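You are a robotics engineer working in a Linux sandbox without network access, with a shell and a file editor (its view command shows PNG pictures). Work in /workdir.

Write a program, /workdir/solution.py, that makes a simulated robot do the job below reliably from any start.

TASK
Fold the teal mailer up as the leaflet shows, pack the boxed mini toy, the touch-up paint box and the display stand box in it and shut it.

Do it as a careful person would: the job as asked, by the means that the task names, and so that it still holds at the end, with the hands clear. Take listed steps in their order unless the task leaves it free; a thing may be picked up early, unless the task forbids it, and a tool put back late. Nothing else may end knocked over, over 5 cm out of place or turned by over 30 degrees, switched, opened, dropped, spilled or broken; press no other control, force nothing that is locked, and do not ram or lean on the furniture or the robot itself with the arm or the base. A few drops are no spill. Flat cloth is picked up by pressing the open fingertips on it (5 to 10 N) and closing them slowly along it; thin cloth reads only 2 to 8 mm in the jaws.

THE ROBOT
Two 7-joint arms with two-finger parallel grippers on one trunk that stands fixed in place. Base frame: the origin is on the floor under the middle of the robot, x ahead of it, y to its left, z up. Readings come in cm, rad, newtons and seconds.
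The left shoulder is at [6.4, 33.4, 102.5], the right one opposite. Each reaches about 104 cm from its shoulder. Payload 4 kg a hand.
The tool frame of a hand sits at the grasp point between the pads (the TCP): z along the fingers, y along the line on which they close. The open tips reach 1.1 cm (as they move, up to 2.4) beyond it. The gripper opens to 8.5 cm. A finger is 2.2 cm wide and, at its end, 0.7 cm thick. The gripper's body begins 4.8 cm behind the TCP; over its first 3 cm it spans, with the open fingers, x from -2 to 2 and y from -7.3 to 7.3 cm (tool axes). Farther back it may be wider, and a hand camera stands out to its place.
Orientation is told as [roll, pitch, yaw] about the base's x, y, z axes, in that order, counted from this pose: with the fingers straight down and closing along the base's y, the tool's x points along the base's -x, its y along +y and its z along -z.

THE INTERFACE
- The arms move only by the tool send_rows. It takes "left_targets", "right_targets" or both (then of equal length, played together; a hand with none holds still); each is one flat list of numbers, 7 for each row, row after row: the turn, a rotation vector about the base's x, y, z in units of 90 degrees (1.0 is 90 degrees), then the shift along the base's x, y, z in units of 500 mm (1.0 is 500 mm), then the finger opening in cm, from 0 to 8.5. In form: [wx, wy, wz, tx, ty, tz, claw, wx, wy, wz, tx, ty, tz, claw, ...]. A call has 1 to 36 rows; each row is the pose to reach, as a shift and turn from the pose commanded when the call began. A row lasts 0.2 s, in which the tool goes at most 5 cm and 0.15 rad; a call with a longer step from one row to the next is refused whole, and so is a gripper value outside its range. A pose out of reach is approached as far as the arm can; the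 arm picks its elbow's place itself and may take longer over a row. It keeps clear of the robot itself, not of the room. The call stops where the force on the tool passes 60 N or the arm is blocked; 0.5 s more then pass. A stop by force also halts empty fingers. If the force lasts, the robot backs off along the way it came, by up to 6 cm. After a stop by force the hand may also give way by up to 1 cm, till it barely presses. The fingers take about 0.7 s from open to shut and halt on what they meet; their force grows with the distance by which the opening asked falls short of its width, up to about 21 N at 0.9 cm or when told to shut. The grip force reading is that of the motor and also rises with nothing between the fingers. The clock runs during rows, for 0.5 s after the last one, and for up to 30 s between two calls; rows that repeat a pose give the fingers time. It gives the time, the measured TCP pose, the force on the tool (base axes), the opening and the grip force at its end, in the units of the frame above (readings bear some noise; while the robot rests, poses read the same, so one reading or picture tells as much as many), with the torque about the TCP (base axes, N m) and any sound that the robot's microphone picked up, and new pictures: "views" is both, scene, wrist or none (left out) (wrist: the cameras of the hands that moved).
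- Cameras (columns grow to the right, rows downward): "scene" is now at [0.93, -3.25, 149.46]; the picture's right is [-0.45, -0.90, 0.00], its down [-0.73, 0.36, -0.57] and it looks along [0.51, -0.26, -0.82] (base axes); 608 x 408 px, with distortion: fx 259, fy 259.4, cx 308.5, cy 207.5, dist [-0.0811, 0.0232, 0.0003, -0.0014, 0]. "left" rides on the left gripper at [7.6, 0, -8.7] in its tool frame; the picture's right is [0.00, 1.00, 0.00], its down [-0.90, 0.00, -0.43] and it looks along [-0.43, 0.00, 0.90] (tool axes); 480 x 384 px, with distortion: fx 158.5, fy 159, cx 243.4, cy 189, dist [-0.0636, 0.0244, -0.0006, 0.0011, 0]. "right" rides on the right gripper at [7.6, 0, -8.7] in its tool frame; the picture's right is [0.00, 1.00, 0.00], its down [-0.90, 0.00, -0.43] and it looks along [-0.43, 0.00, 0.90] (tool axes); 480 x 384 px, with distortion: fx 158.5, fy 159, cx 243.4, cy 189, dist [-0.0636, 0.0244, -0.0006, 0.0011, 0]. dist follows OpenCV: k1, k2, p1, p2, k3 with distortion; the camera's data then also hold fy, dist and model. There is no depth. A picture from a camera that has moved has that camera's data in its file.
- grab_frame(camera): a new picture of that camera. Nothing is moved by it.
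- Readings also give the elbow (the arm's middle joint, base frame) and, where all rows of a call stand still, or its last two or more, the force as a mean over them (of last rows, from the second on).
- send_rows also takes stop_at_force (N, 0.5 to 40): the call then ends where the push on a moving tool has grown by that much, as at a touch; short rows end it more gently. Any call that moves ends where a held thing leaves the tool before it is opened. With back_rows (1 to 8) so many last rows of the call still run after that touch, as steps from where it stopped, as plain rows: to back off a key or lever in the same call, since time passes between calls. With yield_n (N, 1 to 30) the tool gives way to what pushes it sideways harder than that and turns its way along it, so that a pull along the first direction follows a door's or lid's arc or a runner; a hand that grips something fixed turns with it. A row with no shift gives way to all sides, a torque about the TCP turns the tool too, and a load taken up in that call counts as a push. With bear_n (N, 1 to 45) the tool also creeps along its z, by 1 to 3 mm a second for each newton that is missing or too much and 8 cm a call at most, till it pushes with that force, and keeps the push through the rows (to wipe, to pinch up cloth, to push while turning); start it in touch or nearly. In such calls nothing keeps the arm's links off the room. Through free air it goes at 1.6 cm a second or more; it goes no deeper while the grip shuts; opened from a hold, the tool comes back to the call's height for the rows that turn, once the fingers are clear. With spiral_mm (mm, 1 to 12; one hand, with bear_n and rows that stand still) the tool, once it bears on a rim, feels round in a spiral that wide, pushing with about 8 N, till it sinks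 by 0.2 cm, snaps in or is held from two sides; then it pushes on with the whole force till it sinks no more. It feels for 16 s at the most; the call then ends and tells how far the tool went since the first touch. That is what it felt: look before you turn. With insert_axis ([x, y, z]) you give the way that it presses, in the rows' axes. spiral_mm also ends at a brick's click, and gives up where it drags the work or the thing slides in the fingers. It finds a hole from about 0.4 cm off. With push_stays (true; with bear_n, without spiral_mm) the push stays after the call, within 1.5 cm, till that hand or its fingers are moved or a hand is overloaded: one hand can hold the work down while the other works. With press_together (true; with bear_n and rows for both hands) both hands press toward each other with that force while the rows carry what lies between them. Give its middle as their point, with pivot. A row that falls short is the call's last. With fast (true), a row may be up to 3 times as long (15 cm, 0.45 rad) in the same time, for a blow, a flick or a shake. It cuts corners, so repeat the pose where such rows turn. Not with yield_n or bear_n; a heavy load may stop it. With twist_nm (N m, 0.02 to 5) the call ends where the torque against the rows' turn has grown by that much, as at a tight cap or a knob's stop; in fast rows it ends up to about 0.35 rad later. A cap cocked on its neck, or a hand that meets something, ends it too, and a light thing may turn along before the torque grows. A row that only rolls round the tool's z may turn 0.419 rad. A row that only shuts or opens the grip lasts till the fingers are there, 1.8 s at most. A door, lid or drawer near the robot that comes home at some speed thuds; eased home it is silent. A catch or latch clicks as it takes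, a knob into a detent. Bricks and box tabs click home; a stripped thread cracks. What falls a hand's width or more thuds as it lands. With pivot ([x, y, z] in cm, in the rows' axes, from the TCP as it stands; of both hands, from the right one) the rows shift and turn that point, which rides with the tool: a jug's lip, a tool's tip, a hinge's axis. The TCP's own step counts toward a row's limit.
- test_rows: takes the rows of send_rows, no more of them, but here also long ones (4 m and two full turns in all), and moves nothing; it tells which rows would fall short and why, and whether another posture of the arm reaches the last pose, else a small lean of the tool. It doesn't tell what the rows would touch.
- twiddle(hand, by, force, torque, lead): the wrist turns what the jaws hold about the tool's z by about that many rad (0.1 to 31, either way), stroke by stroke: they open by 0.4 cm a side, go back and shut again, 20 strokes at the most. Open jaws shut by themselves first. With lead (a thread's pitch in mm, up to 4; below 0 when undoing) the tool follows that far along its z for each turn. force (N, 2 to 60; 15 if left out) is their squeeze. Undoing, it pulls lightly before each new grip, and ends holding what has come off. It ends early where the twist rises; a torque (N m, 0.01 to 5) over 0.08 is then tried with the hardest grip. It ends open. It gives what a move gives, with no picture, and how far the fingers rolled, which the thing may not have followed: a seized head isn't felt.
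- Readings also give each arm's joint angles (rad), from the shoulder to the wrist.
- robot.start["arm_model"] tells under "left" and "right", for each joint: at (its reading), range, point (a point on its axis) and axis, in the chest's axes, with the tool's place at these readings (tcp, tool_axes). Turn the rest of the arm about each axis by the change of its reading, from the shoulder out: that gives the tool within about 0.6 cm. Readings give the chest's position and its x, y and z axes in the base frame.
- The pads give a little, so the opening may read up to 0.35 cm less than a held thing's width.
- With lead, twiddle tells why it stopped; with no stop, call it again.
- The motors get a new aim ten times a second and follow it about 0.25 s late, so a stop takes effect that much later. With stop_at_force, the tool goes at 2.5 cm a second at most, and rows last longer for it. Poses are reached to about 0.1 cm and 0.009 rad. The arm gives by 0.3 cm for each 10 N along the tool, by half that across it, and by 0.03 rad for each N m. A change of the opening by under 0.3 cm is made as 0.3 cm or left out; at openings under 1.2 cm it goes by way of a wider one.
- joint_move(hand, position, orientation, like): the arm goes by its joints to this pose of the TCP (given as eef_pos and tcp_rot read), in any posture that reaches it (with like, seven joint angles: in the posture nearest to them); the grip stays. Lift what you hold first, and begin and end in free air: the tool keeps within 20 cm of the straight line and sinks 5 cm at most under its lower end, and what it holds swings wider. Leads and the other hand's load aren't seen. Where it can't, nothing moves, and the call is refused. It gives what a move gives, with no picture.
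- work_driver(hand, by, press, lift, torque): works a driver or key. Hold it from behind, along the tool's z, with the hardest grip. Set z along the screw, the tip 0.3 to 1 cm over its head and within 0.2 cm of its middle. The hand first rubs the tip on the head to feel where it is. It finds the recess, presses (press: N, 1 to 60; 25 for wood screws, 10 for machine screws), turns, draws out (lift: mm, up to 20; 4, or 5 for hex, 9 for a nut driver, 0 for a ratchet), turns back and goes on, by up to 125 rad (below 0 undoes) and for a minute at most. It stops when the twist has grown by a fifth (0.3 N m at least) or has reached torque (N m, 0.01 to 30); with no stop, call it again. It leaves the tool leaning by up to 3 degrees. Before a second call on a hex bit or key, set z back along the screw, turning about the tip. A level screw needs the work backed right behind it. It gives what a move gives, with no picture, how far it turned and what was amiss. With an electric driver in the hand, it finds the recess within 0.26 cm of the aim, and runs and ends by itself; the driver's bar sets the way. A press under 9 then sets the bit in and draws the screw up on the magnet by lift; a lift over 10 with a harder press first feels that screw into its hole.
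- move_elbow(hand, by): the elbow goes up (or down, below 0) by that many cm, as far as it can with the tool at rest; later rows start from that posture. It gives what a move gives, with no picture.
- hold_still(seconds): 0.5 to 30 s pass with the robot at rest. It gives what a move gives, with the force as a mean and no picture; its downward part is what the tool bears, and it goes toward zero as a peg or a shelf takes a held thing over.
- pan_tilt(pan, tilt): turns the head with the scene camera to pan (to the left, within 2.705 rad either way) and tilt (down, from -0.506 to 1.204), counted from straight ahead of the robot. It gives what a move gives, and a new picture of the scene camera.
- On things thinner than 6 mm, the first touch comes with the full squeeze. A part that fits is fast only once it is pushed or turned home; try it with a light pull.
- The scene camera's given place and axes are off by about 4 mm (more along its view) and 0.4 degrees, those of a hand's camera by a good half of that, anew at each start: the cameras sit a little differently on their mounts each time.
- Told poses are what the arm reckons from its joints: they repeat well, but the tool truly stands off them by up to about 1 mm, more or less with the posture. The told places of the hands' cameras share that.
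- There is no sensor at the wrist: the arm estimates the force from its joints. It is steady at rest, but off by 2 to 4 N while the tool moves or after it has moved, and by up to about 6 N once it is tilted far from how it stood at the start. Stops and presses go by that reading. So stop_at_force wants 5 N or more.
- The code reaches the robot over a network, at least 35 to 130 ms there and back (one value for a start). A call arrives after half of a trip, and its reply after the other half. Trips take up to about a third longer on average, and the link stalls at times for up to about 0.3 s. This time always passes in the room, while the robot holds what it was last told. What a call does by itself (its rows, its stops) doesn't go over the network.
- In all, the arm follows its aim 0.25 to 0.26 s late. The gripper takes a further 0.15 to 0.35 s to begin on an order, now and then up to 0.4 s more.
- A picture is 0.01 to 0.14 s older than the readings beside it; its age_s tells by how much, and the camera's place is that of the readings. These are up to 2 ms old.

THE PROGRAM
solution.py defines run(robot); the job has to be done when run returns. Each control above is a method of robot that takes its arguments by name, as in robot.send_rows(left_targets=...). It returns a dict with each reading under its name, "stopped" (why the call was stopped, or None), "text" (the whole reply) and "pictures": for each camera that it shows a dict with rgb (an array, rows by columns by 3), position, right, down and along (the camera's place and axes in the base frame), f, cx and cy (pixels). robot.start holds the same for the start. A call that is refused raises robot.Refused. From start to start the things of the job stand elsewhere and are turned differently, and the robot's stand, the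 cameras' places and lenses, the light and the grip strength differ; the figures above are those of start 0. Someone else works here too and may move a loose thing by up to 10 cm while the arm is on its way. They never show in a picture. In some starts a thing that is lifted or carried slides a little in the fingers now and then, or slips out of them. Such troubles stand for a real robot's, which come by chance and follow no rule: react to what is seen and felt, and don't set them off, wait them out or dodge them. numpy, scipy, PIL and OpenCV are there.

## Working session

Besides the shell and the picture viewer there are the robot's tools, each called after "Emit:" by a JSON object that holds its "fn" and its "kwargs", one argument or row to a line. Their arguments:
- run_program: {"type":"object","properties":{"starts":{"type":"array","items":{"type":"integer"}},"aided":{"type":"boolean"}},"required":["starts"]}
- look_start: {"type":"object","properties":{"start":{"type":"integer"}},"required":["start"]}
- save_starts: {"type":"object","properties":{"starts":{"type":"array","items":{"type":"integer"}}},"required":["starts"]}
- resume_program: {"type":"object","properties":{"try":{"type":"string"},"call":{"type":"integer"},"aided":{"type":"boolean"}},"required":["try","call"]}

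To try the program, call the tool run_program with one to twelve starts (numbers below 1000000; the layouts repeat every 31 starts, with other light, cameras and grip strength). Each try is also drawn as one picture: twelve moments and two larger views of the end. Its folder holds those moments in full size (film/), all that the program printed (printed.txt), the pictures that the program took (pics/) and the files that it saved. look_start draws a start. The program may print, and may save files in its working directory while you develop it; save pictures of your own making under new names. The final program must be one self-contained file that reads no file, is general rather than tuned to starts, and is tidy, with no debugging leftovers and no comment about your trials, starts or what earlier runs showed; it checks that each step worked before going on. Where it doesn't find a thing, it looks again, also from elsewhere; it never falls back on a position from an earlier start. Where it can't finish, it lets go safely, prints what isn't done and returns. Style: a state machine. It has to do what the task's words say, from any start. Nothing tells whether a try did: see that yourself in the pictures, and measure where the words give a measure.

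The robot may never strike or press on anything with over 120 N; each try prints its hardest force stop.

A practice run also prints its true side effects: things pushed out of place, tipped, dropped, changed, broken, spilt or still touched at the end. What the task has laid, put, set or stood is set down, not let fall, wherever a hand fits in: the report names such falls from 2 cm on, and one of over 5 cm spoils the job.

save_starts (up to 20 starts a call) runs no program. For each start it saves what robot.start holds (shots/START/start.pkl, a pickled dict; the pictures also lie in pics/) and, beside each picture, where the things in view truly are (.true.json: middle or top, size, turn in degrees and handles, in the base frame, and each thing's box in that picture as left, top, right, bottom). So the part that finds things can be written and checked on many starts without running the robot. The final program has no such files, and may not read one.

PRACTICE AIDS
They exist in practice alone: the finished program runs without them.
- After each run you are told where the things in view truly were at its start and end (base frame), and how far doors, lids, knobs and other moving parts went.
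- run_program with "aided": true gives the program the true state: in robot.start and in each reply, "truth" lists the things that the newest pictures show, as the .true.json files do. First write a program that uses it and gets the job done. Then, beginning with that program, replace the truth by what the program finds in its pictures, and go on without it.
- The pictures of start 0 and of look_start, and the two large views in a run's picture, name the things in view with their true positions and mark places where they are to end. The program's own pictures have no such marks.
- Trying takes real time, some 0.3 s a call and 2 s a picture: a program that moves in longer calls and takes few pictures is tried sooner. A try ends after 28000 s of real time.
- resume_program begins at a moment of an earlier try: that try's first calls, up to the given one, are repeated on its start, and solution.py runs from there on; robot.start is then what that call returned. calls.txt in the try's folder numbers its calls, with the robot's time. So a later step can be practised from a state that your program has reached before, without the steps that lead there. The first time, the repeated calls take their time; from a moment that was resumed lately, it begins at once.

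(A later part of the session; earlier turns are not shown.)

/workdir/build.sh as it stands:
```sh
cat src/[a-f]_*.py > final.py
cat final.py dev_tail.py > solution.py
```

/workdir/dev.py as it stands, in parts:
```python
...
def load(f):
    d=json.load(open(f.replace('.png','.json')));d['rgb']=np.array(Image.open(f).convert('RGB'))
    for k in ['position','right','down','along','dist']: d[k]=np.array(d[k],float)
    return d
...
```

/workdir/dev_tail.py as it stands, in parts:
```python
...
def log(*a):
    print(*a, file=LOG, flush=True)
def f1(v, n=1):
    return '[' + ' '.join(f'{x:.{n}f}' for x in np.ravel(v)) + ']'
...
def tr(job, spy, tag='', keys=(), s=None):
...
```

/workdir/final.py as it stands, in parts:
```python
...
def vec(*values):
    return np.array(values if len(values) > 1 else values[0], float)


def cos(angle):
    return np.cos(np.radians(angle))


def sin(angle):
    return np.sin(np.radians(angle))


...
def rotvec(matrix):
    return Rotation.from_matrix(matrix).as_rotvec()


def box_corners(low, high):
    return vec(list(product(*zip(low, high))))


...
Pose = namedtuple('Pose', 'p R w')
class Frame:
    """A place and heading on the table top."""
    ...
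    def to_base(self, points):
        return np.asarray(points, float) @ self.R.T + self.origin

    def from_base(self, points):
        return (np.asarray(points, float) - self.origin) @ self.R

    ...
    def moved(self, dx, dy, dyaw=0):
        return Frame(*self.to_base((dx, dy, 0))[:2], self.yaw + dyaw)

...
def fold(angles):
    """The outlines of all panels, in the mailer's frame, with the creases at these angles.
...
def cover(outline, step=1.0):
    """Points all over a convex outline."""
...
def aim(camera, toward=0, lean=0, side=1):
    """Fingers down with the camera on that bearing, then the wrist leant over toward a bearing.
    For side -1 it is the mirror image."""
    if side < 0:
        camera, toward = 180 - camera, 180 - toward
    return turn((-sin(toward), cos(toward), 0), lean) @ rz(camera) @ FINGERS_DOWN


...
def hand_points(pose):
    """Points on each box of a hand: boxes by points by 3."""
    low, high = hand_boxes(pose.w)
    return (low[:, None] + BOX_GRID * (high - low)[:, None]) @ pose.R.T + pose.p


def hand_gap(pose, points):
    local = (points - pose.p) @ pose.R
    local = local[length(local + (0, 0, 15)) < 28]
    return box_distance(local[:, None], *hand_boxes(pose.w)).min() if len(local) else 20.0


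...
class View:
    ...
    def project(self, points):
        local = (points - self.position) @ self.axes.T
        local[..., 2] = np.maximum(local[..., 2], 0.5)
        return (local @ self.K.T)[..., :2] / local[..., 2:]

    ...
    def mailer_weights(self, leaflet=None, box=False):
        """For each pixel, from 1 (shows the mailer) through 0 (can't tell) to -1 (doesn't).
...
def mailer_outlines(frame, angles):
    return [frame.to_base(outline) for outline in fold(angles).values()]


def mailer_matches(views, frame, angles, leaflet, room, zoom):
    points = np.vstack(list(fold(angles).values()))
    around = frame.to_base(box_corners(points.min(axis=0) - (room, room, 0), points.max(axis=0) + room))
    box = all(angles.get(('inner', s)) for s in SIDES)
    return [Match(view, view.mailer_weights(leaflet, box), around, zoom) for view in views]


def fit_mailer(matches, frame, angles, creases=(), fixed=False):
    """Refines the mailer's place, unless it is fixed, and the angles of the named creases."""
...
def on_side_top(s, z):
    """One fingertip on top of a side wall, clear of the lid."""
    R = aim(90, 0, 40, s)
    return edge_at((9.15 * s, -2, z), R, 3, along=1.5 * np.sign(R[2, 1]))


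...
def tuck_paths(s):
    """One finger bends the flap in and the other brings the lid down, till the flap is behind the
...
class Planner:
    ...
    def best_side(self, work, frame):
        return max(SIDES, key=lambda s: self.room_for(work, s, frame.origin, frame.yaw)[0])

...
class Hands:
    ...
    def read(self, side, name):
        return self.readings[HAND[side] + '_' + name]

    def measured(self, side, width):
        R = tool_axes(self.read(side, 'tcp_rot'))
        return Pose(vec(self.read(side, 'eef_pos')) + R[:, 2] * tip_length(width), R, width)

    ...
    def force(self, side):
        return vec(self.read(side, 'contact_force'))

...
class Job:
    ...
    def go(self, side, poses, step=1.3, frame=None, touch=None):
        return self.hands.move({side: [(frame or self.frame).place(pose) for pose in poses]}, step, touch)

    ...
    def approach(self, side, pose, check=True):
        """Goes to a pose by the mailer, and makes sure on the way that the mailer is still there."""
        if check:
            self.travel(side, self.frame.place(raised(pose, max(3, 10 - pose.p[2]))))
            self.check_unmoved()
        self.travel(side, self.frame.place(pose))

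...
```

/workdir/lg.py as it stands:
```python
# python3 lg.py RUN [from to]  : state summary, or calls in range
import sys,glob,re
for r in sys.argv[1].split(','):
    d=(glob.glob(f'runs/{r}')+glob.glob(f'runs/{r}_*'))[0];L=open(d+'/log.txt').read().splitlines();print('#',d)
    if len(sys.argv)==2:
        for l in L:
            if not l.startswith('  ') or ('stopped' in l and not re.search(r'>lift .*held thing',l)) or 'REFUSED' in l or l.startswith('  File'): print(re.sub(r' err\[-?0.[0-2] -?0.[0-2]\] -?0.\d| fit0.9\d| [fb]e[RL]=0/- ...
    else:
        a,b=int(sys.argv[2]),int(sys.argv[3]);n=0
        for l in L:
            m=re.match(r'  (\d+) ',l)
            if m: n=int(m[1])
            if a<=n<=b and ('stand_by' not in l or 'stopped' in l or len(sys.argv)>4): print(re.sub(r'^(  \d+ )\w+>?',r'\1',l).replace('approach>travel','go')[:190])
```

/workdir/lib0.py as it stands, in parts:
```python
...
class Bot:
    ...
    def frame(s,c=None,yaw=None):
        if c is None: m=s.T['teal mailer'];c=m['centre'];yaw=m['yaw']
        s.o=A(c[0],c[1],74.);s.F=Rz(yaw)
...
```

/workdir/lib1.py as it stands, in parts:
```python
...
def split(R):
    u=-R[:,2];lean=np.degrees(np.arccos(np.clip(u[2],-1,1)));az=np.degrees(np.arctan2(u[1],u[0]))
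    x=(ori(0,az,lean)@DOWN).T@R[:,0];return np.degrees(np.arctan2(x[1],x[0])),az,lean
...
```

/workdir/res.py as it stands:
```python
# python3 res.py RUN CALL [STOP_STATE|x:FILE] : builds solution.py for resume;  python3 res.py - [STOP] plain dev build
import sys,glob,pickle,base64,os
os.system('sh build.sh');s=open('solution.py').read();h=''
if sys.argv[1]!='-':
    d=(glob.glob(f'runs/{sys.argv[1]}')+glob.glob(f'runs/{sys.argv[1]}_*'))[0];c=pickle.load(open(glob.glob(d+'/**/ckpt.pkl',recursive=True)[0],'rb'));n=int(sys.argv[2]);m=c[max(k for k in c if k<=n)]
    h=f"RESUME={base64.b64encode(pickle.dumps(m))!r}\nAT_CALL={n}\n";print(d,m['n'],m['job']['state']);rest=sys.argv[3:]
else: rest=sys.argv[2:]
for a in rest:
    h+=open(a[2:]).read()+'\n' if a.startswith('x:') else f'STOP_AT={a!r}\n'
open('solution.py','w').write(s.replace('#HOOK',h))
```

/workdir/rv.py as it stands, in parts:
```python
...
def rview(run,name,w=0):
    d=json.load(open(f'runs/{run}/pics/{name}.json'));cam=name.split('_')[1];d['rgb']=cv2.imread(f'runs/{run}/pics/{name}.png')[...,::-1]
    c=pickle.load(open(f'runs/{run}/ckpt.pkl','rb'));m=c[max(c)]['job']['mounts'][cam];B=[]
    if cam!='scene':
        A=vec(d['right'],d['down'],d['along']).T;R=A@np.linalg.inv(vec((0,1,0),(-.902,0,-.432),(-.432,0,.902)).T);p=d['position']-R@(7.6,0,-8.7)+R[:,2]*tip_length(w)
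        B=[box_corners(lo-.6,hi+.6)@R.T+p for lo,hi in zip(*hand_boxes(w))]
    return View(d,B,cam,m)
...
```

View /workdir/runs/049_start18/film.png

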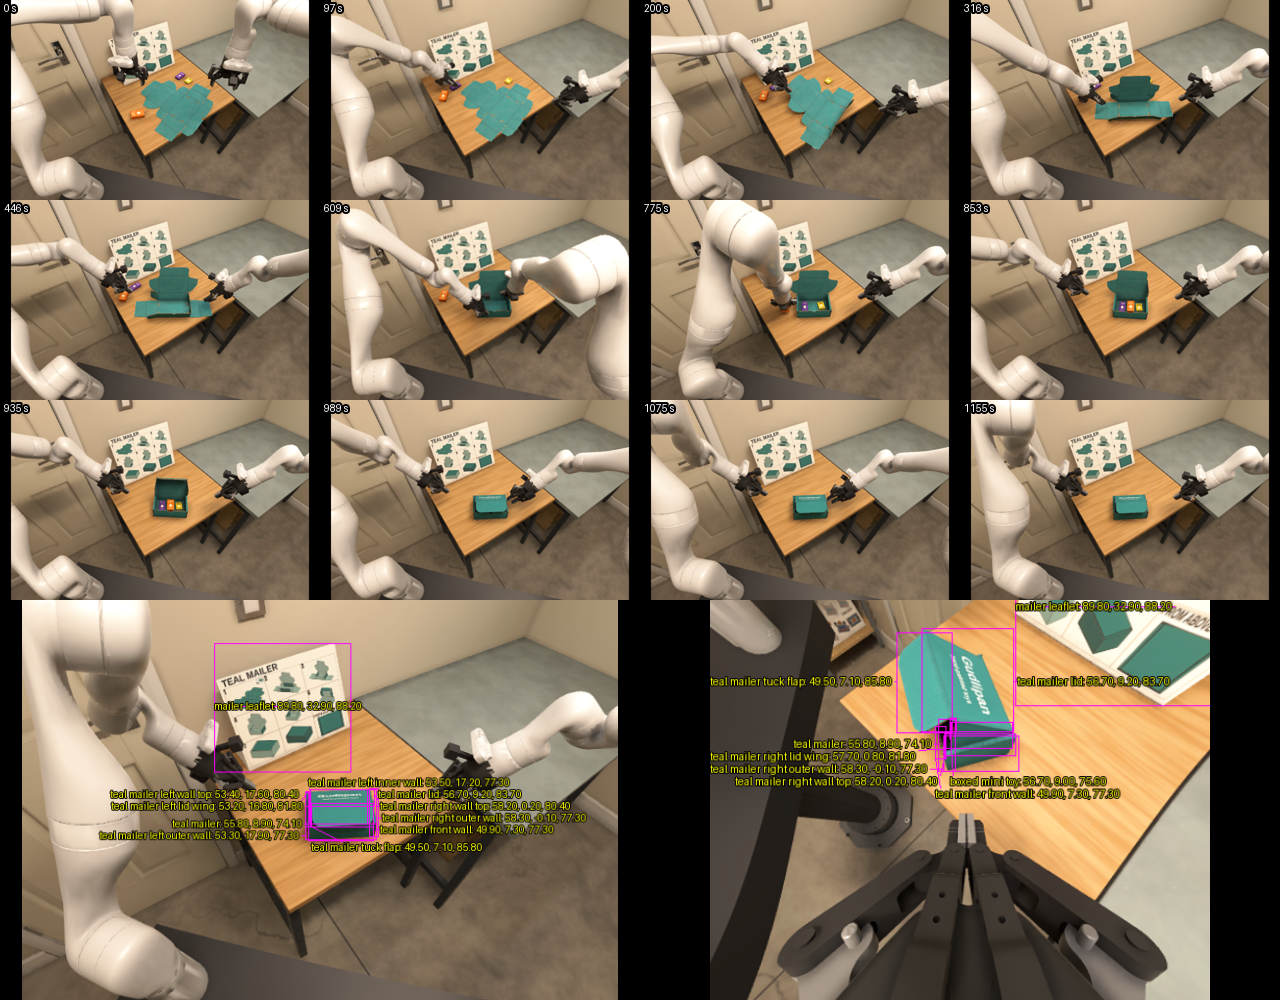

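```bash
cd /workdir && python3 lg.py 049_start18 412 448; python3 lg.py 049_start17 | tail -8;  grep "shut" runs/049_start17/log.txt | grep -v stand_by | cut -c1-150
```

```text
# runs/049_start18
  413 go r17 p[10.3 -1.9 10.1] F[-0 -0 -2] w3.01
  415 go r17 p[10.3 -2.0 7.0] F[1 -1 -2] w3.01
  416  r5 p[10.2 -2.0 5.4] F[1 -2 7] w3.08
  417 go l25 p[-3.1 7.0 23.6] F[1 -2 2] w6.05
  418  l22 p[-3.0 -1.8 10.0] F[1 2 9] w5.14
  419  l4 p[-3.0 -2.6 8.1] F[0 -2 8] w5.63
  420  l2 p[-3.0 -3.8 8.1] F[-0 0 5] w8.08
  421  l7 p[-3.0 -5.4 6.1] F[-0 2 11] w8.12
  422 wait r0 p[10.2 -2.0 5.4] F[1 -2 6] w3.08 l0 p[-3.0 -5.4 6.0] F[-0 3 10] w8.12
  423 lift l3 p[-3.1 -5.7 14.0] F[-0 -1 -0] w8.01
  424 lift r3 p[10.3 -2.0 12.1] F[-1 -2 -2] w3.01
== shut 412-430 t983 M(56.0 8.9 -76) err[-0.0 0.1] -0.7 fit0.97 lid=53/54 flap=61/62
  431 go r17 p[10.3 -2.0 10.0] F[-1 0 -0] w3.01
  433 go r3 p[10.3 -2.0 7.0] F[1 -0 -2] w3.01
  434  r5 p[10.3 -2.0 5.4] F[1 -4 3] w3.08
  435 go l11 p[-3.2 7.1 23.7] F[0 -1 1] w6.05
  436  l22 p[-3.1 -2.2 9.2] F[-1 -1 2] w5.21
  437  l4 p[-3.1 -2.6 8.0] F[-0 1 6] w5.71
  438  l2 p[-3.0 -3.9 7.8] F[-1 1 2] w8.05
  439  l7 p[-3.0 -5.4 6.0] F[-2 4 12] w8.19
  440 wait r0 p[10.3 -2.0 5.4] F[1 -2 4] w3.08 l0 p[-3.0 -5.4 6.0] F[-2 4 11] w8.19
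  441 lift l3 p[-3.1 -5.7 14.0] F[-0 0 2] w8.05
  442 lift r3 p[10.3 -2.0 12.0] F[-1 -0 -2] w3.01
== shut 430-448 t1026 M(55.9 8.9 -75) err[-0.0 0.0] 0.1 fit0.98 lid=55/56 flap=56/56
== pack 295-319 M(54.6 -1.3 -71) err[0.1 0.1] 1.2 lid=0/0 paint@[-5.3 0.3 1.2]-2 stand@[4.9 0.8 1.1]9 mini@[0.2 0.2 1.6]1
== pack 319-323 M(54.6 -1.3 -71) err[0.0 0.1] 1.2 lid=0/0 mini@[0.2 0.2 1.6]1 paint@[-5.3 0.3 1.2]-2 stand@[4.9 0.8 1.1]9
== lid place 323-336 M(55.6 1.9 -80) err[0.0 0.3] 0.9 lid=1/0 mini@[0.1 0.2 1.6]1 paint@[-5.3 0.3 1.2]-2 stand@[4.9 0.8 1.1]9
== wings 336-351 M(55.8 2.1 -79) err[0.1 0.3] 0.7 lid=-1/-1 wR=86/83
== wings 351-366 M(56.0 2.1 -79) err[0.1 0.3] 0.2 lid=-1/-1 wL=86/82
== flap 366-385 M(56.2 2.2 -79) err[0.2 0.3] 0.1 lid=1/1 flap=58/51
== shut 385-403 M(55.8 2.3 -78) lid=91/90 flap=91/89
real 1374 s
  386 shut>approach>travel r14 p[10.2 -2.1 9.9] F[-2 -3 0] w2.99
  388 shut>approach>travel r17 p[10.2 -2.1 7.0] F[-3 -2 -1] w2.99
  389 shut r5 p[10.2 -2.0 5.3] F[-4 -2 8] w3.08
  390 shut>approach>travel l23 p[-3.0 7.1 23.6] F[-0 1 0] w6.05
  391 shut l22 p[-2.9 -2.3 9.4] F[2 -2 3] w5.37
  392 shut l4 p[-3.0 -2.6 8.0] F[1 -0 4] w5.81
  393 shut l2 p[-3.1 -3.7 8.0] F[-1 2 1] w8.12
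  394 shut l7 p[-3.0 -5.7 5.6] F[1 4 2] w8.12
  395 shut>wait r0 p[10.2 -2.0 5.3] F[-4 -2 7] w3.08 l0 p[-3.0 -5.7 5.6] F[1 3 2] w8.12
  396 shut>lift l3 p[-3.0 -5.6 13.9] F[-0 1 -0] w8.07
  397 shut>lift r3 p[10.2 -2.1 12.0] F[-3 -4 0] w2.99
== shut 385-403 t898 M(55.8 2.3 -78) err[0.1 -0.0] -0.2 fit0.97 lid=91/90 flap=91/89
```

```bash
cd /workdir && for n in 4 6 7 9 10 14 15 16 17; do python3 lg.py 049_start$n | grep -v "^  " | sed -n '1p;/back wall/,$p' | grep -v "^== pack\|^real" | cut -c1-140; done
```

```text
# runs/049_start4
== back wall 93-108 M(50.9 -8.3 -78) front=77 back=93/91
== ears 108-127 M(50.9 -8.2 -77) front=78/76 back=82/81 feR=101/87 beR=87/82
== ears 127-146 M(50.9 -8.2 -77) front=78/76 back=82/81 feR=101/87 feL=86/87 beL=92/81
== side walls 146-185 M(50.7 -8.2 -77) err[0.0 -0.1] 1.3 front=93/90 back=89/88 feR=101/87 wL=0/10
== side walls 185-213 M(50.7 -8.1 -76) err[-0.1 0.1] 1.3 front=92/90 back=91/89 wL=0/10
== wings 293-308 M(50.7 -8.0 -75) err[0.0 0.1] 1.4 lid=-2/-1 wR=86/82 wL=0/10
== wings 308-323 M(50.7 -7.8 -74) lid=-2/-1 wL=92/84
== flap 323-342 M(50.6 -7.8 -74) lid=-0/1 flap=50/52
== shut 342-362 M(50.5 -7.9 -74) lid=90/91 flap=90/89
# runs/049_start6
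== back wall 136-151 M(52.6 -12.2 -73) front=81 back=88/87
== back wall 151-166 M(52.4 -12.2 -73) front=71 back=97/97
== ears 166-185 M(49.4 -12.0 -81) front=83/82 back=84/83 feR=-11/-7 beR=11/4 wR=0/-32
== ears 185-217 M(51.7 -9.0 -80) front=78/77 back=83/82 feR=103/85 beR=94/84
== ears 217-236 M(51.6 -9.1 -80) front=78/75 back=83/83 feR=103/85 beR=94/84 wR=0/-32 feL=85/87 beL=94/85
== side walls 236-274 M(51.6 -9.1 -79) front=93/90 back=90/89 feR=103/85 beR=94/84 wR=0/-31
== side walls 274-301 M(51.6 -9.0 -78) err[0.1 0.3] 1.2 front=91/90 back=91/89 wR=0/-31
!! pack 319 Trouble('the item has slipped in the fingers')
== wings 404-419 M(51.7 -8.8 -77) err[0.2 0.3] 0.8 lid=-2/-1 wR=86/81
== wings 419-434 M(51.9 -8.7 -76) err[0.1 0.3] 0.6 lid=-2/-1 wL=94/83
== flap 434-453 M(51.9 -8.6 -76) lid=-0/1 flap=50/51 wL=94/83
== shut 453-471 M(51.8 -8.7 -77) lid=90/90 flap=90/90
# runs/049_start7
== back wall 102-117 M(55.7 -6.4 -76) err[0.1 0.3] 0.2 front=84/84 back=89/87
== back wall 117-132 M(55.3 -6.5 -76) front=74 back=96/96
== ears 132-151 M(55.4 -6.5 -76) front=78/76 back=85/84 feR=100/86 beR=92/83
== ears 151-171 M(55.3 -6.5 -76) front=78 back=83/82 feR=100/86 beR=92/83 feL=87/87 beL=92/84
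== side walls 171-213 M(55.3 -6.5 -75) front=92/90 back=90/89 feR=100/86 beR=92/83
== side walls 213-240 M(55.3 -6.4 -75) err[0.1 0.2] 1.0 front=92/90 back=91/89
== lid place 321-334 M(53.4 -3.3 -79) err[0.0 0.3] 0.9 lid=0/1 mini@[0.1 0.3 1.6]1 paint@[-5.1 0.3 1.2]-1 stand@[5.0 0.4 1.1]5
== wings 334-349 M(53.5 -3.2 -78) err[0.1 0.4] 0.8 lid=-2/-1 wR=86/82
== wings 349-364 M(53.7 -3.1 -78) err[0.1 0.3] 0.4 lid=-2/-1 wL=92/83
== flap 364-383 M(53.8 -3.0 -77) err[0.1 0.3] 0.6 lid=-1/0 flap=56/52 wL=92/83
== shut 383-401 M(53.4 -3.1 -79) lid=90/90 flap=90/90
# runs/049_start9
== back wall 92-107 M(55.5 -6.2 -75) front=86/85 back=88/87
== back wall 107-122 M(55.3 -6.2 -76) front=72 back=96/96
== ears 122-141 M(55.4 -6.1 -75) front=78/75 back=84/83 feR=100/88 beR=88/82
== ears 141-160 M(55.4 -6.2 -75) front=80/77 back=84/83 feR=100/88 feL=86/87 beL=92/83
== side walls 160-200 M(55.3 -6.1 -74) front=93/90 back=89/88 feR=100/88
== side walls 200-229 M(55.3 -6.0 -74) err[0.1 0.1] 1.2 front=93/90 back=91/89
== lid place 308-321 M(53.3 -3.1 -78) lid=0/1 mini@[0.3 0.3 1.6]1 paint@[-4.9 0.2 1.2]-1 stand@[5.0 0.8 1.1]9
== wings 321-336 M(53.4 -3.1 -78) err[0.0 0.3] 0.4 lid=-1/-1 wR=86/82
== wings 336-351 M(53.5 -3.0 -77) lid=-2/-1 wL=92/84
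== flap 351-370 M(53.5 -3.0 -77) err[0.1 0.3] -0.2 lid=-1/0 flap=58/52
== shut 370-388 M(53.3 -3.0 -78) lid=90/90 flap=90/90
# runs/049_start10
== back wall 63-78 M(53.3 7.6 -108) front=86 back=89/87
== back wall 78-93 M(53.1 7.6 -107) front=72 back=97/96
== ears 93-112 M(53.2 7.6 -107) front=80/77 back=86/85 feR=88/85 beR=93/82
== ears 112-131 M(53.1 7.6 -107) front=80/77 back=85/83 beR=93/82 feL=104/86 beL=92/84
== side walls 131-170 M(53.2 7.4 -107) front=93/90 back=90/89 beR=93/82
== side walls 170-198 M(53.2 7.4 -107) front=94/90 back=90/89
== wings 280-295 M(53.5 7.4 -108) err[0.0 0.3] -1.1 lid=-1/-1 wR=93/83
== wings 295-310 M(53.6 7.2 -109) lid=-1/-1 wR=93/83 wL=82/82
== flap 310-329 M(53.6 7.1 -109) lid=-0/0 flap=51/52 wR=93/83
== shut 329-348 M(53.2 7.3 -107) lid=89/90 flap=91/89
# runs/049_start14
== back wall 101-116 M(52.9 -11.4 -73) front=86/83 back=87/87
== back wall 116-131 M(52.9 -11.4 -73) front=71 back=96/96
== ears 131-150 M(52.8 -11.5 -73) front=77/74 back=85/84 feR=103/87 beR=94/83
== ears 150-170 M(52.8 -11.5 -73) front=79/75 back=83/83 feR=103/87 beR=94/83 feL=86/86 beL=91/82
== side walls 170-210 M(52.5 -11.5 -72) front=93/90 back=88/88 feR=103/87 beR=94/83
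== side walls 210-236 M(52.6 -11.4 -72) front=93/90 back=89/89
== wings 311-326 M(52.5 -11.4 -73) lid=-0/-1 wR=75/82
== wings 326-341 M(52.3 -11.5 -73) lid=0/-1 wL=88/84
== flap 341-360 M(52.1 -11.5 -74) lid=1/0 flap=50/52
== shut 360-378 M(52.0 -11.7 -73) lid=90/90 flap=90/89
# runs/049_start15
== back wall 126-141 M(56.3 0.3 -80) front=79 back=92/91 wL=0/9
== ears 141-160 M(56.4 0.3 -80) front=78/75 back=82/81 feR=103/87 beR=91/82 wL=0/9
== ears 160-179 M(56.4 0.3 -80) front=81/77 back=79/78 feR=103/87 beR=91/82 feL=91/86 beL=94/82 wL=0/9
== side walls 179-218 M(56.4 0.3 -79) front=92/90 back=89/88 feR=103/87 beR=91/82 wL=0/10
== side walls 218-245 M(56.6 0.5 -78) err[-0.1 0.3] 1.1 front=92/90 back=91/89 wL=0/10
== wings 324-339 M(56.9 0.7 -77) err[-0.1 0.3] 1.5 lid=-2/-1 wR=92/83 wL=0/10
== wings 339-354 M(57.1 0.8 -76) err[-0.1 0.4] 0.8 lid=-2/-1 wR=92/82 wL=99/83
== flap 354-373 M(57.3 0.8 -76) err[-0.1 0.4] -0.1 lid=-0/0 flap=53/52 wR=92/82 wL=99/83
== shut 373-391 M(56.9 0.9 -75) lid=90/89 flap=90/91
# runs/049_start16
== back wall 102-117 M(54.4 -0.6 -71) front=86/85 back=89/87
== back wall 117-132 M(54.2 -0.6 -72) front=72 back=97/97
== ears 132-151 M(51.5 -0.5 -78) front=87/85 back=85/85 feR=-11/-9 beR=22/4 wR=0/-32
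== ears 151-183 M(55.1 2.8 -77) front=77/75 back=83/83 feR=102/85 beR=94/83 wR=0/-32
== ears 183-202 M(55.1 2.8 -77) front=80/77 back=83/83 feR=102/85 beR=94/83 wR=0/-32 feL=88/87 beL=96/84
== side walls 202-241 M(55.2 2.8 -77) front=92/90 back=90/88 feR=102/85 beR=94/83 wR=0/-32
== side walls 241-268 M(55.7 3.0 -75) err[0.0 0.7] 2.4 front=88/90 back=92/89 wR=0/-32
!! pack 323 Trouble('the boxed mini toy is not where it seemed to be')
== wings 355-370 M(56.1 3.4 -74) err[0.0 0.6] 1.0 lid=-2/-1 wR=84/82
== wings 370-385 M(56.6 3.5 -73) err[0.1 0.6] 0.7 lid=-2/-1 wL=90/83
== flap 385-404 M(57.1 3.7 -73) err[-0.0 0.6] -0.3 lid=0/0 flap=53/52
== shut 404-422 M(56.5 3.6 -72) lid=91/90 flap=91/90
# runs/049_start17
== back wall 97-112 M(54.9 -1.3 -71) front=86/85 back=89/87
== back wall 112-127 M(54.6 -1.3 -72) front=73 back=96/96
== ears 127-146 M(54.6 -1.3 -72) front=78/75 back=86/85 feR=105/87 beR=94/82
== ears 146-165 M(54.5 -1.4 -72) front=80/77 back=84/83 feR=105/87 beR=94/82 feL=87/87 beL=93/83
== side walls 165-204 M(54.6 -1.4 -71) front=94/90 back=89/88 feR=105/87
== side walls 204-233 M(54.6 -1.4 -71) err[0.0 0.1] 1.1 front=93/90 back=90/89
!! pack 288 Trouble('the boxed mini toy is not where it seemed to be')
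== lid place 323-336 M(55.6 1.9 -80) err[0.0 0.3] 0.9 lid=1/0 mini@[0.1 0.2 1.6]1 paint@[-5.3 0.3 1.2]-2 stand@[4.9 0.8 1.1]9
== wings 336-351 M(55.8 2.1 -79) err[0.1 0.3] 0.7 lid=-1/-1 wR=86/83
== wings 351-366 M(56.0 2.1 -79) err[0.1 0.3] 0.2 lid=-1/-1 wL=86/82
== flap 366-385 M(56.2 2.2 -79) err[0.2 0.3] 0.1 lid=1/1 flap=58/51
== shut 385-403 M(55.8 2.3 -78) lid=91/90 flap=91/89
```

```bash
cd /workdir && cat rv.py; cat mv.py; ls runs/049_start18; ls runs/049_start18/pics | grep -v json | tail -50 | tr '\n' ' '; python3 lg.py 049_start6 166 185
```

```text
# helpers: load a run's picture as a View
import glob,pickle,json,numpy as np
np.set_printoptions(suppress=True,linewidth=200,precision=2)
for f in sorted(glob.glob('src/[a-f]_*.py')): exec(compile(open(f).read(),f,'exec'))
def rview(run,name,w=0):
    d=json.load(open(f'runs/{run}/pics/{name}.json'));cam=name.split('_')[1];d['rgb']=cv2.imread(f'runs/{run}/pics/{name}.png')[...,::-1]
    c=pickle.load(open(f'runs/{run}/ckpt.pkl','rb'));m=c[max(c)]['job']['mounts'][cam];B=[]
    if cam!='scene':
        A=vec(d['right'],d['down'],d['along']).T;R=A@np.linalg.inv(vec((0,1,0),(-.902,0,-.432),(-.432,0,.902)).T);p=d['position']-R@(7.6,0,-8.7)+R[:,2]*tip_length(w)
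        B=[box_corners(lo-.6,hi+.6)@R.T+p for lo,hi in zip(*hand_boxes(w))]
    return View(d,B,cam,m)
def rtruth(run,name):
    p=f'runs/{run}/pics/{name}.true.json'
    return {t['name']:t for t in json.load(open(p))['things']}
# python3 mv.py RUN name name ... [z=ZOOM] [c=x0,y0,x1,y1] -> v.png
import sys,glob
from PIL import Image
a=[x for x in sys.argv[2:] if '=' not in x];o=dict(x.split('=') for x in sys.argv[2:] if '=' in x);z=float(o.get('z',1))
d=glob.glob('runs/'+sys.argv[1]+'*')[0];ims=[Image.open(glob.glob(f'{d}/pics/{n}*.png')[0]) for n in a]
if 'c' in o: ims=[m.crop(eval(o['c'])) for m in ims]
ims=[m.resize((int(m.width*z),int(m.height*z)),Image.LANCZOS) for m in ims];n=int(o.get('n',2 if len(ims)==4 else 3));w=max(m.width for m in ims);h=max(m.height for m in ims)
out=Image.new('RGB',(w*min(n,len(ims)),h*(-(-len(ims)//n))))
for i,m in enumerate(ims): out.paste(m,(w*(i%n),h*(i//n)))
out.save('v.png')
calls.txt
ckpt.pkl
film
film.png
joints.pkl
log.txt
pics
printed.txt
solution.py
321_scene.png 331_scene.png 332_right.png 333_left.png 335_left.png 349_scene.png 359_scene.png 360_right.png 361_left.png 363_left.png 376_scene.png 383_scene.png 384_right.png 385_left.png 388_scene.png 396_scene.png 397_right.png 398_left.png 400_scene.png 411_scene.png 412_right.png 413_left.png 415_scene.png 426_scene.png 427_right.png 428_left.png 430_scene.png 445_scene.png 446_right.png 447_left.png 449_scene.png 463_scene.png 464_right.png 465_left.png 467_scene.png 481_scene.png 482_right.png 483_left.png 485_scene.png 499_scene.png 500_right.png 501_left.png 503_scene.png 517_scene.png 518_right.png 519_left.png 521_scene.png 535_scene.png 536_right.png 537_left.png # runs/049_start6
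  167 pin>go l15 p[-18.4 0.6 10.0] F[-2 0 -1] w6.56
  169 pin>go l4 p[-18.4 0.6 1.4] F[-1 0 -1] w6.56
  170 pin l4 p[-18.4 0.5 0.8] F[-6 -3 28] w6.95
  171 stroke>go r18 p[16.1 11.4 3.2] F[-2 -2 1] w0.00
  172 stroke r23 p[8.8 3.0 4.6] F[34 -6 12] w0.00
  173 stroke>wait r0 p[8.7 3.1 4.6] F[33 -6 13] w0.00 l0 p[-19.3 0.8 0.6] F[-13 -0 28] w7.16
  174 stroke r10 p[15.0 2.4 3.5] F[-2 -1 -2] w0.00
  175 stroke>go r12 p[13.4 -11.4 2.8] F[1 0 0] w0.00
  176 stroke r16 p[6.1 -3.7 2.8] F[1 1 1] w0.00
  177 stroke>wait r0 p[6.1 -3.8 2.8] F[1 1 1] w0.00 l0 p[-19.1 0.9 0.6] F[-12 1 28] w7.16
  178 stroke r6 p[15.0 -3.3 2.8] F[-1 0 -0] w0.00
  179 lift l2 p[-18.7 0.3 4.7] F[-0 -1 -1] w6.48 stopped in row 2 (left hand): the held thing left the tool; the commanded pose is now the measured one
  180 lift l1 p[-18.8 0.4 5.1] F[-0 -0 -1] w6.48
== ears 166-185 t418 M(49.4 -12.0 -81) err[0.1 0.2] 0.5 fit0.92 front=83/82 back=84/83 feR=-11/-7 beR=11/4 wR=0/-32 beL=0/-37
```

```bash
cd /workdir && cat > t3.py <<'E'
import glob,numpy as np
np.set_printoptions(suppress=True,linewidth=200,precision=1)
for f in sorted(glob.glob('src/[a-f]_*.py')): exec(compile(open(f).read(),f,'exec'))
def path(P,n=4):
    o=[]
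    for a,b in zip(P,P[1:]):
        sp=rotvec(b.R@a.R.T)
        o+=[Pose(a.p+t*(b.p-a.p),Rotation.from_rotvec(t*sp).as_matrix()@a.R,a.w) for t in np.arange(n)/n]
    return o+[P[-1]]
def ear2(s,wall_angle,T,L):
    hinge = 6.2 + 1.8 * cos(wall_angle)
    def at(angle, radius=4.2):
        x, y = (9 + radius * cos(angle)) * s, hinge - radius * sin(angle)
        toward, lean, z = (np.interp(angle, (0, 45, 95), steps) for steps in (T, L, (3.2, 3.6, 3.9)))
        return Pose(vec(x, y, z), aim(toward + 180, toward, lean, s), 0)
    return [at(-38, 9), at(-60, 6.6), at(-30, 4.6), at(0, 4.4),at(20, 4.4)] + [at(a) for a in (45, 70, 95, 115, 133)]
if __name__=='__main__':
  for T,L in (((-10,-35,-68),(55,50,43)),((-10,-35,-68),(55,55,50)),((-10,-45,-68),(55,56,50)),((-10,-45,-68),(58,58,52))):
    print(T,L)
    for b in (85,91,97):
        F=fold({'back':b,'front':72});out=[]
        for names in (['lid',('wing',1),'back'],['front',('front ear',1)]):
            pts=np.vstack([cover(F[k],.4) for k in names]);P=path(ear2(1,b,T,L));g=vec([hand_gap(p,pts) for p in P]);out.append(g[::4]*0+[g[max(0,i-2):i+3].min() for i in range(0,len(g),4)])
        print('  ',b,*out,'low %.1f'%min(hand_points(p)[...,2].min() for p in P))
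E
python3 t3.py; for n in 4 6 7 9 10 14 15 16 17 18; do grep "back_wall>stroke>wait" runs/049_start$n/log.txt | cut -c1-150|sed "s/back_wall>stroke>wait/$n/"; done
```

```text
(-10, -35, -68) (55, 50, 43)
   85 [3.6 1.8 1.8 2.6 3.  3.2 3.3 3.2 2.6 2.3] [13.  11.   8.8  6.5  3.6  2.   1.4  1.2  1.1  1.1] low 2.3
   91 [4.4 2.3 2.  2.4 2.5 2.5 2.9 2.8 2.2 1.8] [12.9 10.9  8.6  6.4  3.5  1.9  1.5  1.2  1.1  1.1] low 2.3
   97 [4.6 3.  2.3 2.3 2.  1.8 1.8 1.5 0.6 0.1] [12.7 10.7  8.5  6.2  3.3  1.8  1.5  1.3  1.2  1.1] low 2.3
(-10, -35, -68) (55, 55, 50)
   85 [3.6 1.8 1.8 2.6 3.2 3.5 3.4 3.3 2.7 2.4] [13.  11.   8.8  6.5  3.4  1.5  0.6  0.1 -0.1 -0.2] low 2.3
   91 [4.4 2.3 2.  2.4 2.8 3.1 3.1 3.  2.4 2.1] [12.9 10.9  8.6  6.3  3.2  1.3  0.5  0.3 -0.1 -0.2] low 2.3
   97 [4.6 3.  2.3 2.3 2.5 2.6 2.7 2.7 2.1 1.8] [12.7 10.7  8.5  6.2  3.1  1.2  0.5  0.4 -0.1 -0.1] low 2.3
(-10, -45, -68) (55, 56, 50)
   85 [3.6 1.8 1.8 2.6 3.3 3.6 3.4 3.3 2.7 2.4] [13.  11.   8.8  6.2  2.8  1.1  0.4  0.1 -0.1 -0.2] low 2.3
   91 [4.4 2.3 2.  2.4 2.9 3.4 3.1 3.  2.4 2.1] [12.9 10.9  8.6  6.   2.6  1.   0.3  0.3 -0.1 -0.2] low 2.3
   97 [4.6 3.  2.3 2.3 2.6 2.8 2.9 2.7 2.1 1.8] [12.7 10.7  8.5  5.9  2.5  0.9  0.3  0.4 -0.1 -0.1] low 2.3
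(-10, -45, -68) (58, 58, 52)
   85 [4.1 2.3 2.3 3.2 3.7 3.6 3.4 3.3 2.7 2.4] [13.  10.9  8.7  6.1  2.6  0.8  0.1 -0.  -0.4 -0.5] low 2.3
   91 [4.7 2.7 2.5 3.  3.4 3.4 3.2 3.  2.5 2.1] [12.8 10.8  8.6  6.   2.4  0.7  0.1  0.1 -0.4 -0.4] low 2.3
   97 [4.8 3.3 2.8 2.8 3.1 3.2 2.9 2.7 2.1 1.8] [12.6 10.6  8.4  5.8  2.3  0.6  0.1  0.2 -0.4 -0.4] low 2.3
  100 4 r0 p[18.4 0.6 0.8] F[-2 -2 35] w6.69 l0 p[-2.8 2.0 2.4] F[-0 4 13] w0.00
  153 side_walls>square_4 r0 p[18.4 0.6 0.8] F[-2 -2 35] w6.69 l0 p[-12.6 6.1 13.5] F[0 0 -0] w0.00
  143 6 r0 p[18.3 0.5 0.7] F[-1 -3 30] w6.92 l0 p[-2.8 1.9 2.6] F[-2 4 17] w0.00
  158 6 r0 p[18.4 0.5 0.7] F[-1 -4 29] w6.89 l0 p[-2.8 1.9 2.1] F[-2 4 15] w0.00
  243 side_walls>square_6 r0 p[18.4 0.5 0.7] F[-2 -3 34] w6.92 l0 p[-12.7 6.1 13.4] F[-1 -0 0] w0.00
  109 7 r0 p[18.4 0.4 0.7] F[0 -4 31] w6.99 l0 p[-2.8 1.9 2.6] F[-3 1 18] w0.00
  124 7 r0 p[18.4 0.5 0.7] F[-1 -3 30] w6.97 l0 p[-2.8 1.9 2.1] F[-3 1 16] w0.00
  179 side_walls>square_7 r0 p[18.4 0.6 0.7] F[-0 -4 31] w6.99 l0 p[-12.7 6.1 13.5] F[-2 1 -0] w0.00
  99 9 r0 p[18.5 0.5 0.7] F[-1 -4 30] w6.88 l0 p[-2.9 2.0 2.6] F[-3 2 17] w0.00
  114 9 r0 p[18.5 0.6 0.7] F[-1 -4 29] w6.85 l0 p[-2.9 1.9 2.1] F[-4 0 14] w0.00
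  167 side_walls>square_9 r0 p[18.5 0.6 0.7] F[0 -3 31] w6.85 l0 p[-12.7 6.1 13.4] F[-0 0 1] w0.00
  70 10 r0 p[2.9 2.0 2.6] F[1 4 17] w0.00 l0 p[-18.4 0.5 0.7] F[-2 -5 28] w6.80
  85 10 r0 p[2.8 1.9 2.1] F[3 3 15] w0.00 l0 p[-18.4 0.6 0.7] F[-0 -3 28] w6.77
  138 side_walls>square_10 r0 p[12.8 6.1 13.4] F[-0 2 -2] w0.00 l0 p[-18.5 0.6 0.8] F[0 -2 28] w6.72
  108 14 r0 p[18.5 0.5 0.7] F[-1 -4 31] w6.77 l0 p[-2.8 2.0 2.6] F[-1 3 17] w0.00
  123 14 r0 p[18.4 0.5 0.7] F[-3 -4 33] w6.77 l0 p[-2.7 1.9 2.2] F[-3 2 14] w0.00
  177 side_walls>square_14 r0 p[18.4 0.5 0.7] F[-4 -3 32] w6.77 l0 p[-12.7 6.0 13.5] F[-0 -1 -0] w0.00
  133 15 r0 p[18.5 0.6 0.7] F[1 -3 30] w6.88 l0 p[-2.9 1.8 2.4] F[0 0 18] w0.00
  186 side_walls>square_15 r0 p[18.5 0.6 0.7] F[2 -4 30] w6.84 l0 p[-12.7 6.0 13.4] F[-1 1 -1] w0.00
  109 16 r0 p[18.4 0.5 0.7] F[-2 -6 29] w6.80 l0 p[-2.8 1.9 2.5] F[-3 0 20] w0.00
  124 16 r0 p[18.4 0.5 0.7] F[-3 -3 30] w6.75 l0 p[-2.8 1.9 2.0] F[-3 1 19] w0.00
  209 side_walls>square_16 r0 p[18.5 0.6 0.7] F[-0 -6 30] w6.75 l0 p[-12.7 6.0 13.4] F[-1 1 4] w0.00
  104 17 r0 p[18.5 0.5 0.7] F[-2 -6 27] w6.89 l0 p[-2.8 2.1 2.5] F[-1 6 17] w0.00
  119 17 r0 p[18.4 0.5 0.7] F[-4 -3 27] w6.89 l0 p[-2.8 2.0 2.1] F[-1 6 15] w0.00
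  172 side_walls>square_17 r0 p[18.5 0.5 0.6] F[-2 -5 28] w6.84 l0 p[-12.7 6.0 13.5] F[2 3 -2] w0.00
  111 18 r0 p[18.4 0.6 0.7] F[0 -5 23] w6.75 l0 p[-2.9 2.1 2.5] F[-1 3 18] w0.00
  126 18 r0 p[18.5 0.6 0.7] F[1 -4 25] w6.75 l0 p[-2.9 1.9 2.1] F[-0 3 16] w0.00
  211 side_walls>square_18 r0 p[18.5 0.6 0.7] F[-1 -4 26] w6.75 l0 p[-12.7 6.0 13.4] F[0 2 0] w0.00
```

```bash
cd /workdir && cat > t4.py <<'E'
exec(open('rv.py').read())
import sys
run=sys.argv[1];names=sys.argv[2:5];call=int(sys.argv[5])
c=pickle.load(open(f'runs/{run}/ckpt.pkl','rb'));m=c[call]['job'];fr=Frame(*m['frame'][1:]);ang=m['angles'];print(ang)
V=[rview(run,n) for n in names];ims=[]
for v in V:
    w=v.mailer_weights(None,True);px=v.project(fr.to_base(box_corners((-14,-10,0),(14,10,24))));lo=np.clip(px.min(0),0,None).astype(int);hi=np.minimum(px.max(0),w.shape[::-1]).astype(int);z=420/max(hi-lo)
    row=[]
    for im in (v.rgb,np.dstack([(w+1)*127]*3)):
        im=cv2.resize(im[lo[1]:hi[1],lo[0]:hi[0]].astype(np.uint8),None,fx=z,fy=z,interpolation=cv2.INTER_CUBIC);im=np.ascontiguousarray(im)
        for o in mailer_outlines(fr,ang): cv2.polylines(im,[(((v.project(o)-lo+.5)*z-.5)*16).astype(np.int32)],True,(255,0,0),1,cv2.LINE_AA,4)
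        p=np.zeros((421,421,3),np.uint8);p[:im.shape[0],:im.shape[1]]=im;row.append(p)
    ims.append(np.vstack(row))
cv2.imwrite('v.png',np.hstack(ims)[...,::-1])
E
python3 t4.py 049_start18 445_scene 446_right 447_left 412; ls runs/049_start18/pics | grep -c true; grep -n "" runs/049_start18/calls.txt | sed -n '1,12p;440,450p' | cut -c1-120
```

```text
{'back': np.float64(91.93209307370394), 'rocked': 0, 'front': np.float64(89.60798231369742), ('back ear', 1): 90, ('front ear', 1): 90, ('back ear', -1): 90, ('front ear', -1): 90, ('outer', -1): 90, ('top', -1): 90, ('inner', -1): 90, ('outer', 1): 90, ('top', 1): 90, ('inner', 1): 90, 'lid': np.float64(-0.4890124269372869), ('wing', 1): np.float64(91.28084620833245), ('wing', -1): np.float64(85.08856552321639), 'flap': np.float64(59.54810533776573)}
0
1:1 0.1 s grab_frame
2:2 0.2 s grab_frame
3:3 0.4 s grab_frame
4:4 6.3 s send_rows
5:5 11.3 s send_rows
6:6 11.5 s grab_frame
7:7 11.6 s grab_frame
8:8 11.8 s grab_frame
9:9 24.3 s send_rows
10:10 24.4 s grab_frame
11:11 28.4 s send_rows
12:12 30.0 s send_rows
440:440 1011.5 s hold_still
441:441 1012.7 s send_rows
442:442 1014.0 s send_rows
443:443 1018.9 s send_rows
444:444 1023.0 s send_rows
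445:445 1026.1 s send_rows
446:446 1026.2 s grab_frame
447:447 1026.3 s grab_frame
448:448 1026.4 s grab_frame
449:449 1031.7 s send_rows
450:450 1031.8 s grab_frame
```

View /workdir/v.png

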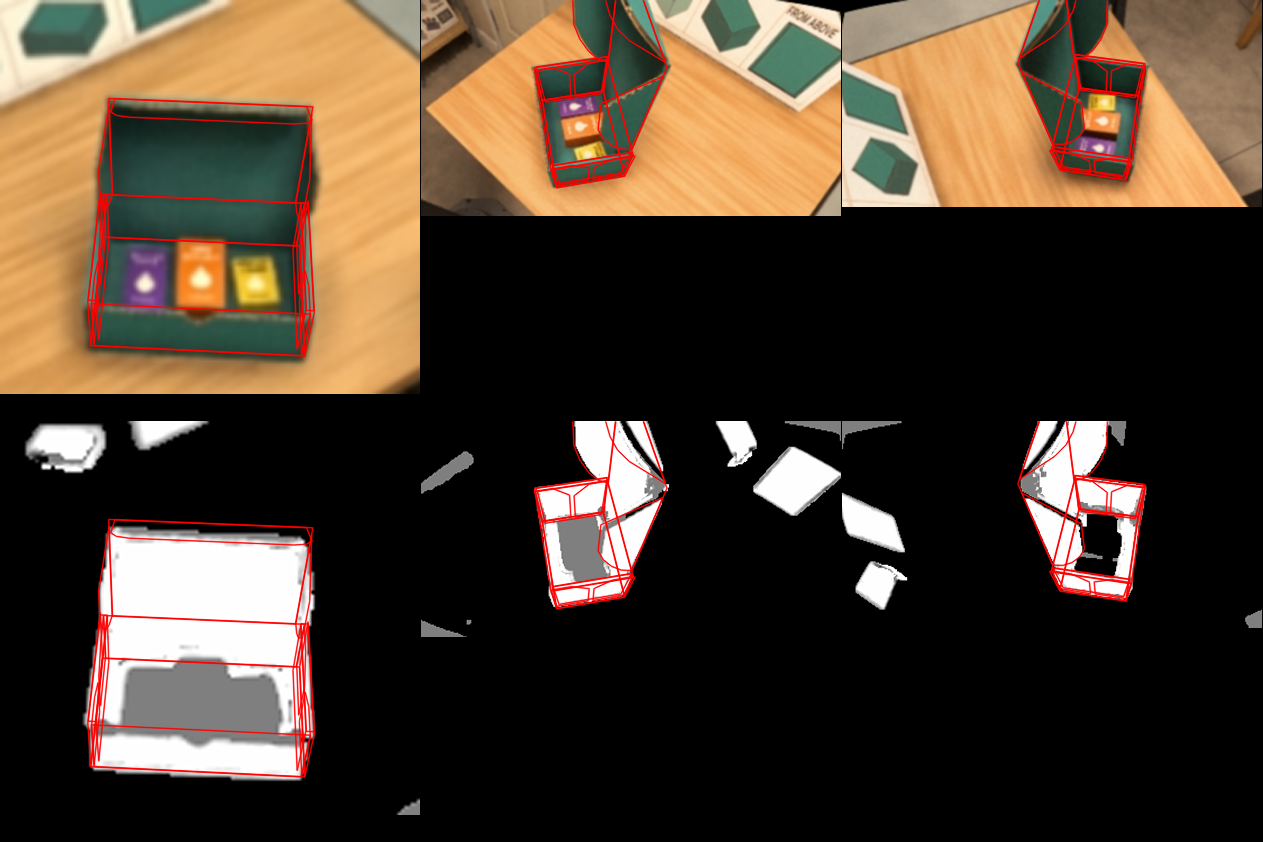

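```bash
cd /workdir && cat > vt4.py <<'E'
# refit of the mailer at state ends of saved runs: python3 vt4.py STATE RUN...
exec(open('rv.py').read())
import sys,re,os
def thaw(x):
    if isinstance(x,tuple) and x and isinstance(x[0],str) and x[0]=='#F': return Frame(*x[1:])
    return x
def cases(run,states):
    G=[int(l.split()[0]) for l in open(f'runs/{run}/calls.txt') if 'grab_frame' in l];P=sorted((f[:-4] for f in os.listdir(f'runs/{run}/pics') if f.endswith('.png') and not f.startswith('000')),key=lambda f:int(f.split('_')[0]))
    assert len(G)==len(P),(len(G),len(P));pic=dict(zip(G,P));C=pickle.load(open(f'runs/{run}/ckpt.pkl','rb'))
    for l in open(f'runs/{run}/log.txt'):
        m=re.match(r'== (.*?) (\d+)-(\d+) .*err\[(\S+) (\S+)\] (\S+)',l)
        if m and m[1] in states and int(m[3]) in C and all(int(m[3])-i in pic for i in range(3)):
            n=int(m[3]);j=C[n]['job'];fr=thaw(j['frame']);true=fr.moved(-float(m[4]),-float(m[5]),-float(m[6]))
            yield m[1],n,[rview(run,pic[n-i]) for i in (2,1,0)],fr,j,true,l
def err(f,t): return np.r_[t.from_base(f.origin)[:2],f.yaw-t.yaw]
if __name__=='__main__':
  for run in sys.argv[2:]:
    for st,n,V,fr,j,true,l in cases(run,sys.argv[1].split(',')):
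        if len(j['locked'])<2: continue
        ang=dict(j['angles'],front=90,back=89);loose=[k for k in j['loose'] if k not in('back','front')]
        M=mailer_matches(V,fr,ang,j['table'][1]['leaflet'],9,2);f,a=fr,ang
        for _ in range(2): f,a=fit_mailer(M,f,a,loose)
        print(run,st,n,err(fr,true),'->',err(f,true),{k:round(a[k]) for k in loose},'per view',*[err(fit_mailer([m],f,a)[0],true) for m in M])
E
OMP_NUM_THREADS=1 python3 vt4.py "side walls,flap" 049_start{18,16,17,15,10,7,4}
```

```text
049_start18 side walls 268 [0.08 0.7  1.7 ] -> [ 0.11 -0.05  2.26] {} per view [ 0.06 -0.    1.54] [-0.15  0.27  0.34] [0.59 0.13 2.84]
049_start18 flap 412 [0.09 0.5  0.9 ] -> [0.1  0.42 0.59] {'flap': 61, 'lid': 4} per view [ 0.07 -0.02  0.7 ] [-0.14  0.55  0.1 ] [0.35 0.47 1.38]
049_start16 side walls 268 [-0.03  0.7   2.4 ] -> [0.07 0.08 3.18] {} per view [0.09 0.04 1.75] [-0.32  0.55  2.42] [0.28 0.09 3.26]
049_start16 flap 404 [ 0.   0.6 -0.3] -> [ 0.01  0.42 -0.02] {'flap': 55, 'lid': 4} per view [ 0.03 -0.01 -0.09] [-0.05  0.44 -1.66] [0.1  0.49 0.8 ]
049_start17 side walls 233 [-0.   0.1  1.1] -> [-0.   -0.24  1.69] {} per view [-0.02 -0.21  1.18] [-0.14 -0.    0.15] [ 0.07 -0.26  1.94]
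049_start17 flap 385 [0.2 0.3 0.1] -> [ 0.14  0.45 -0.25] {'flap': 60, 'lid': 4} per view [-0.01  0.03 -0.02] [ 0.14  0.42 -1.39] [0.19 0.5  0.66]
049_start15 side walls 245 [-0.11  0.3   1.1 ] -> [-0.07 -0.23  1.51] {} per view [-0.08 -0.09  1.18] [-0.33  0.15 -0.44] [ 0.01 -0.21  2.31]
049_start15 flap 373 [-0.1  0.4 -0.1] -> [-0.12  0.5   0.07] {'flap': 53, 'lid': 3} per view [-0.02  0.17 -1.02] [-0.28  0.67 -1.72] [-0.08  0.54  0.74]
049_start10 side walls 198 [ 0.1  0.2 -0.3] -> [ 0.03 -0.06 -0.99] {} per view [-0.08  0.04 -0.99] [-0.   -0.07 -0.97] [0.26 0.12 0.14]
049_start10 flap 329 [0.1 0.1 0.2] -> [0.13 0.14 0.36] {'flap': 48, 'lid': 2} per view [-0.08  0.3  -0.82] [-0.07  0.09  0.02] [0.19 0.11 0.39]
049_start7 side walls 240 [0.1 0.2 1. ] -> [ 0.11 -0.29  1.71] {} per view [ 0.16 -0.1   1.06] [-0.09  0.04 -0.15] [ 0.14 -0.28  2.  ]
049_start7 flap 383 [0.1 0.3 0.6] -> [0.09 0.27 0.58] {'flap': 54, 'lid': 2} per view [ 0.09 -0.02  0.25] [ 0.01  0.39 -1.22] [0.09 0.31 1.21]
049_start4 side walls 213 [-0.1  0.1  1.3] -> [-0.04 -0.32  1.81] {} per view [-0.   -0.23  1.33] [-0.24 -0.04  0.62] [ 0.07 -0.29  2.2 ]
049_start4 flap 342 [-0.1  0.1 -0.2] -> [-0.09  0.14  0.02] {'flap': 48, 'lid': 2} per view [0.04 0.16 0.57] [-0.2   0.02 -1.53] [0.   0.17 0.69]
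```

```bash
cd /workdir && cat > x1.py <<'E'
def experiment(job,spy):
    K=['lid','flap',('wing',1),('wing',-1),'front']
    s=job.planner.best_side(tuck_work,job.frame);h=job.hands
    def T(tag):
        tr(job,spy,tag,K);print('      F',f1(h.force(s)@job.frame.R,0),f1(h.force(-s)@job.frame.R,0),'w%.2f/%.2f'%(h.read(s,'gripper_width'),h.sent[s].w),f1(job.frame.from_base(h.measured(s,h.sent[s].w).p)-job.frame.from_base(h.sent[s].p)))
    T('start')
    job.approach(-s, on_side_top(-s, 8))
    job.go(-s, [on_side_top(-s, 5.9)], 0.5);T('hold')
    lowering, entering, pressing = tuck_paths(s)
    job.approach(s, lowering[0], False)
    job.go(s, lowering[1:4], 1.0);T('bent')
    job.go(s, lowering[4:7], 1.0);T('l25')
    for i,p in enumerate(lowering[7:]): job.go(s,[p],1.0);T('low%d'%i)
    for i,p in enumerate(entering): job.go(s,[p],.6);T('ent%d'%i)
    for i,p in enumerate(pressing[:3]): job.go(s,[p],.6);T('pr%d'%i)
E
python3 res.py 049_start18 412 x:x1.py
```

```text
runs/049_start18 412 flap
```

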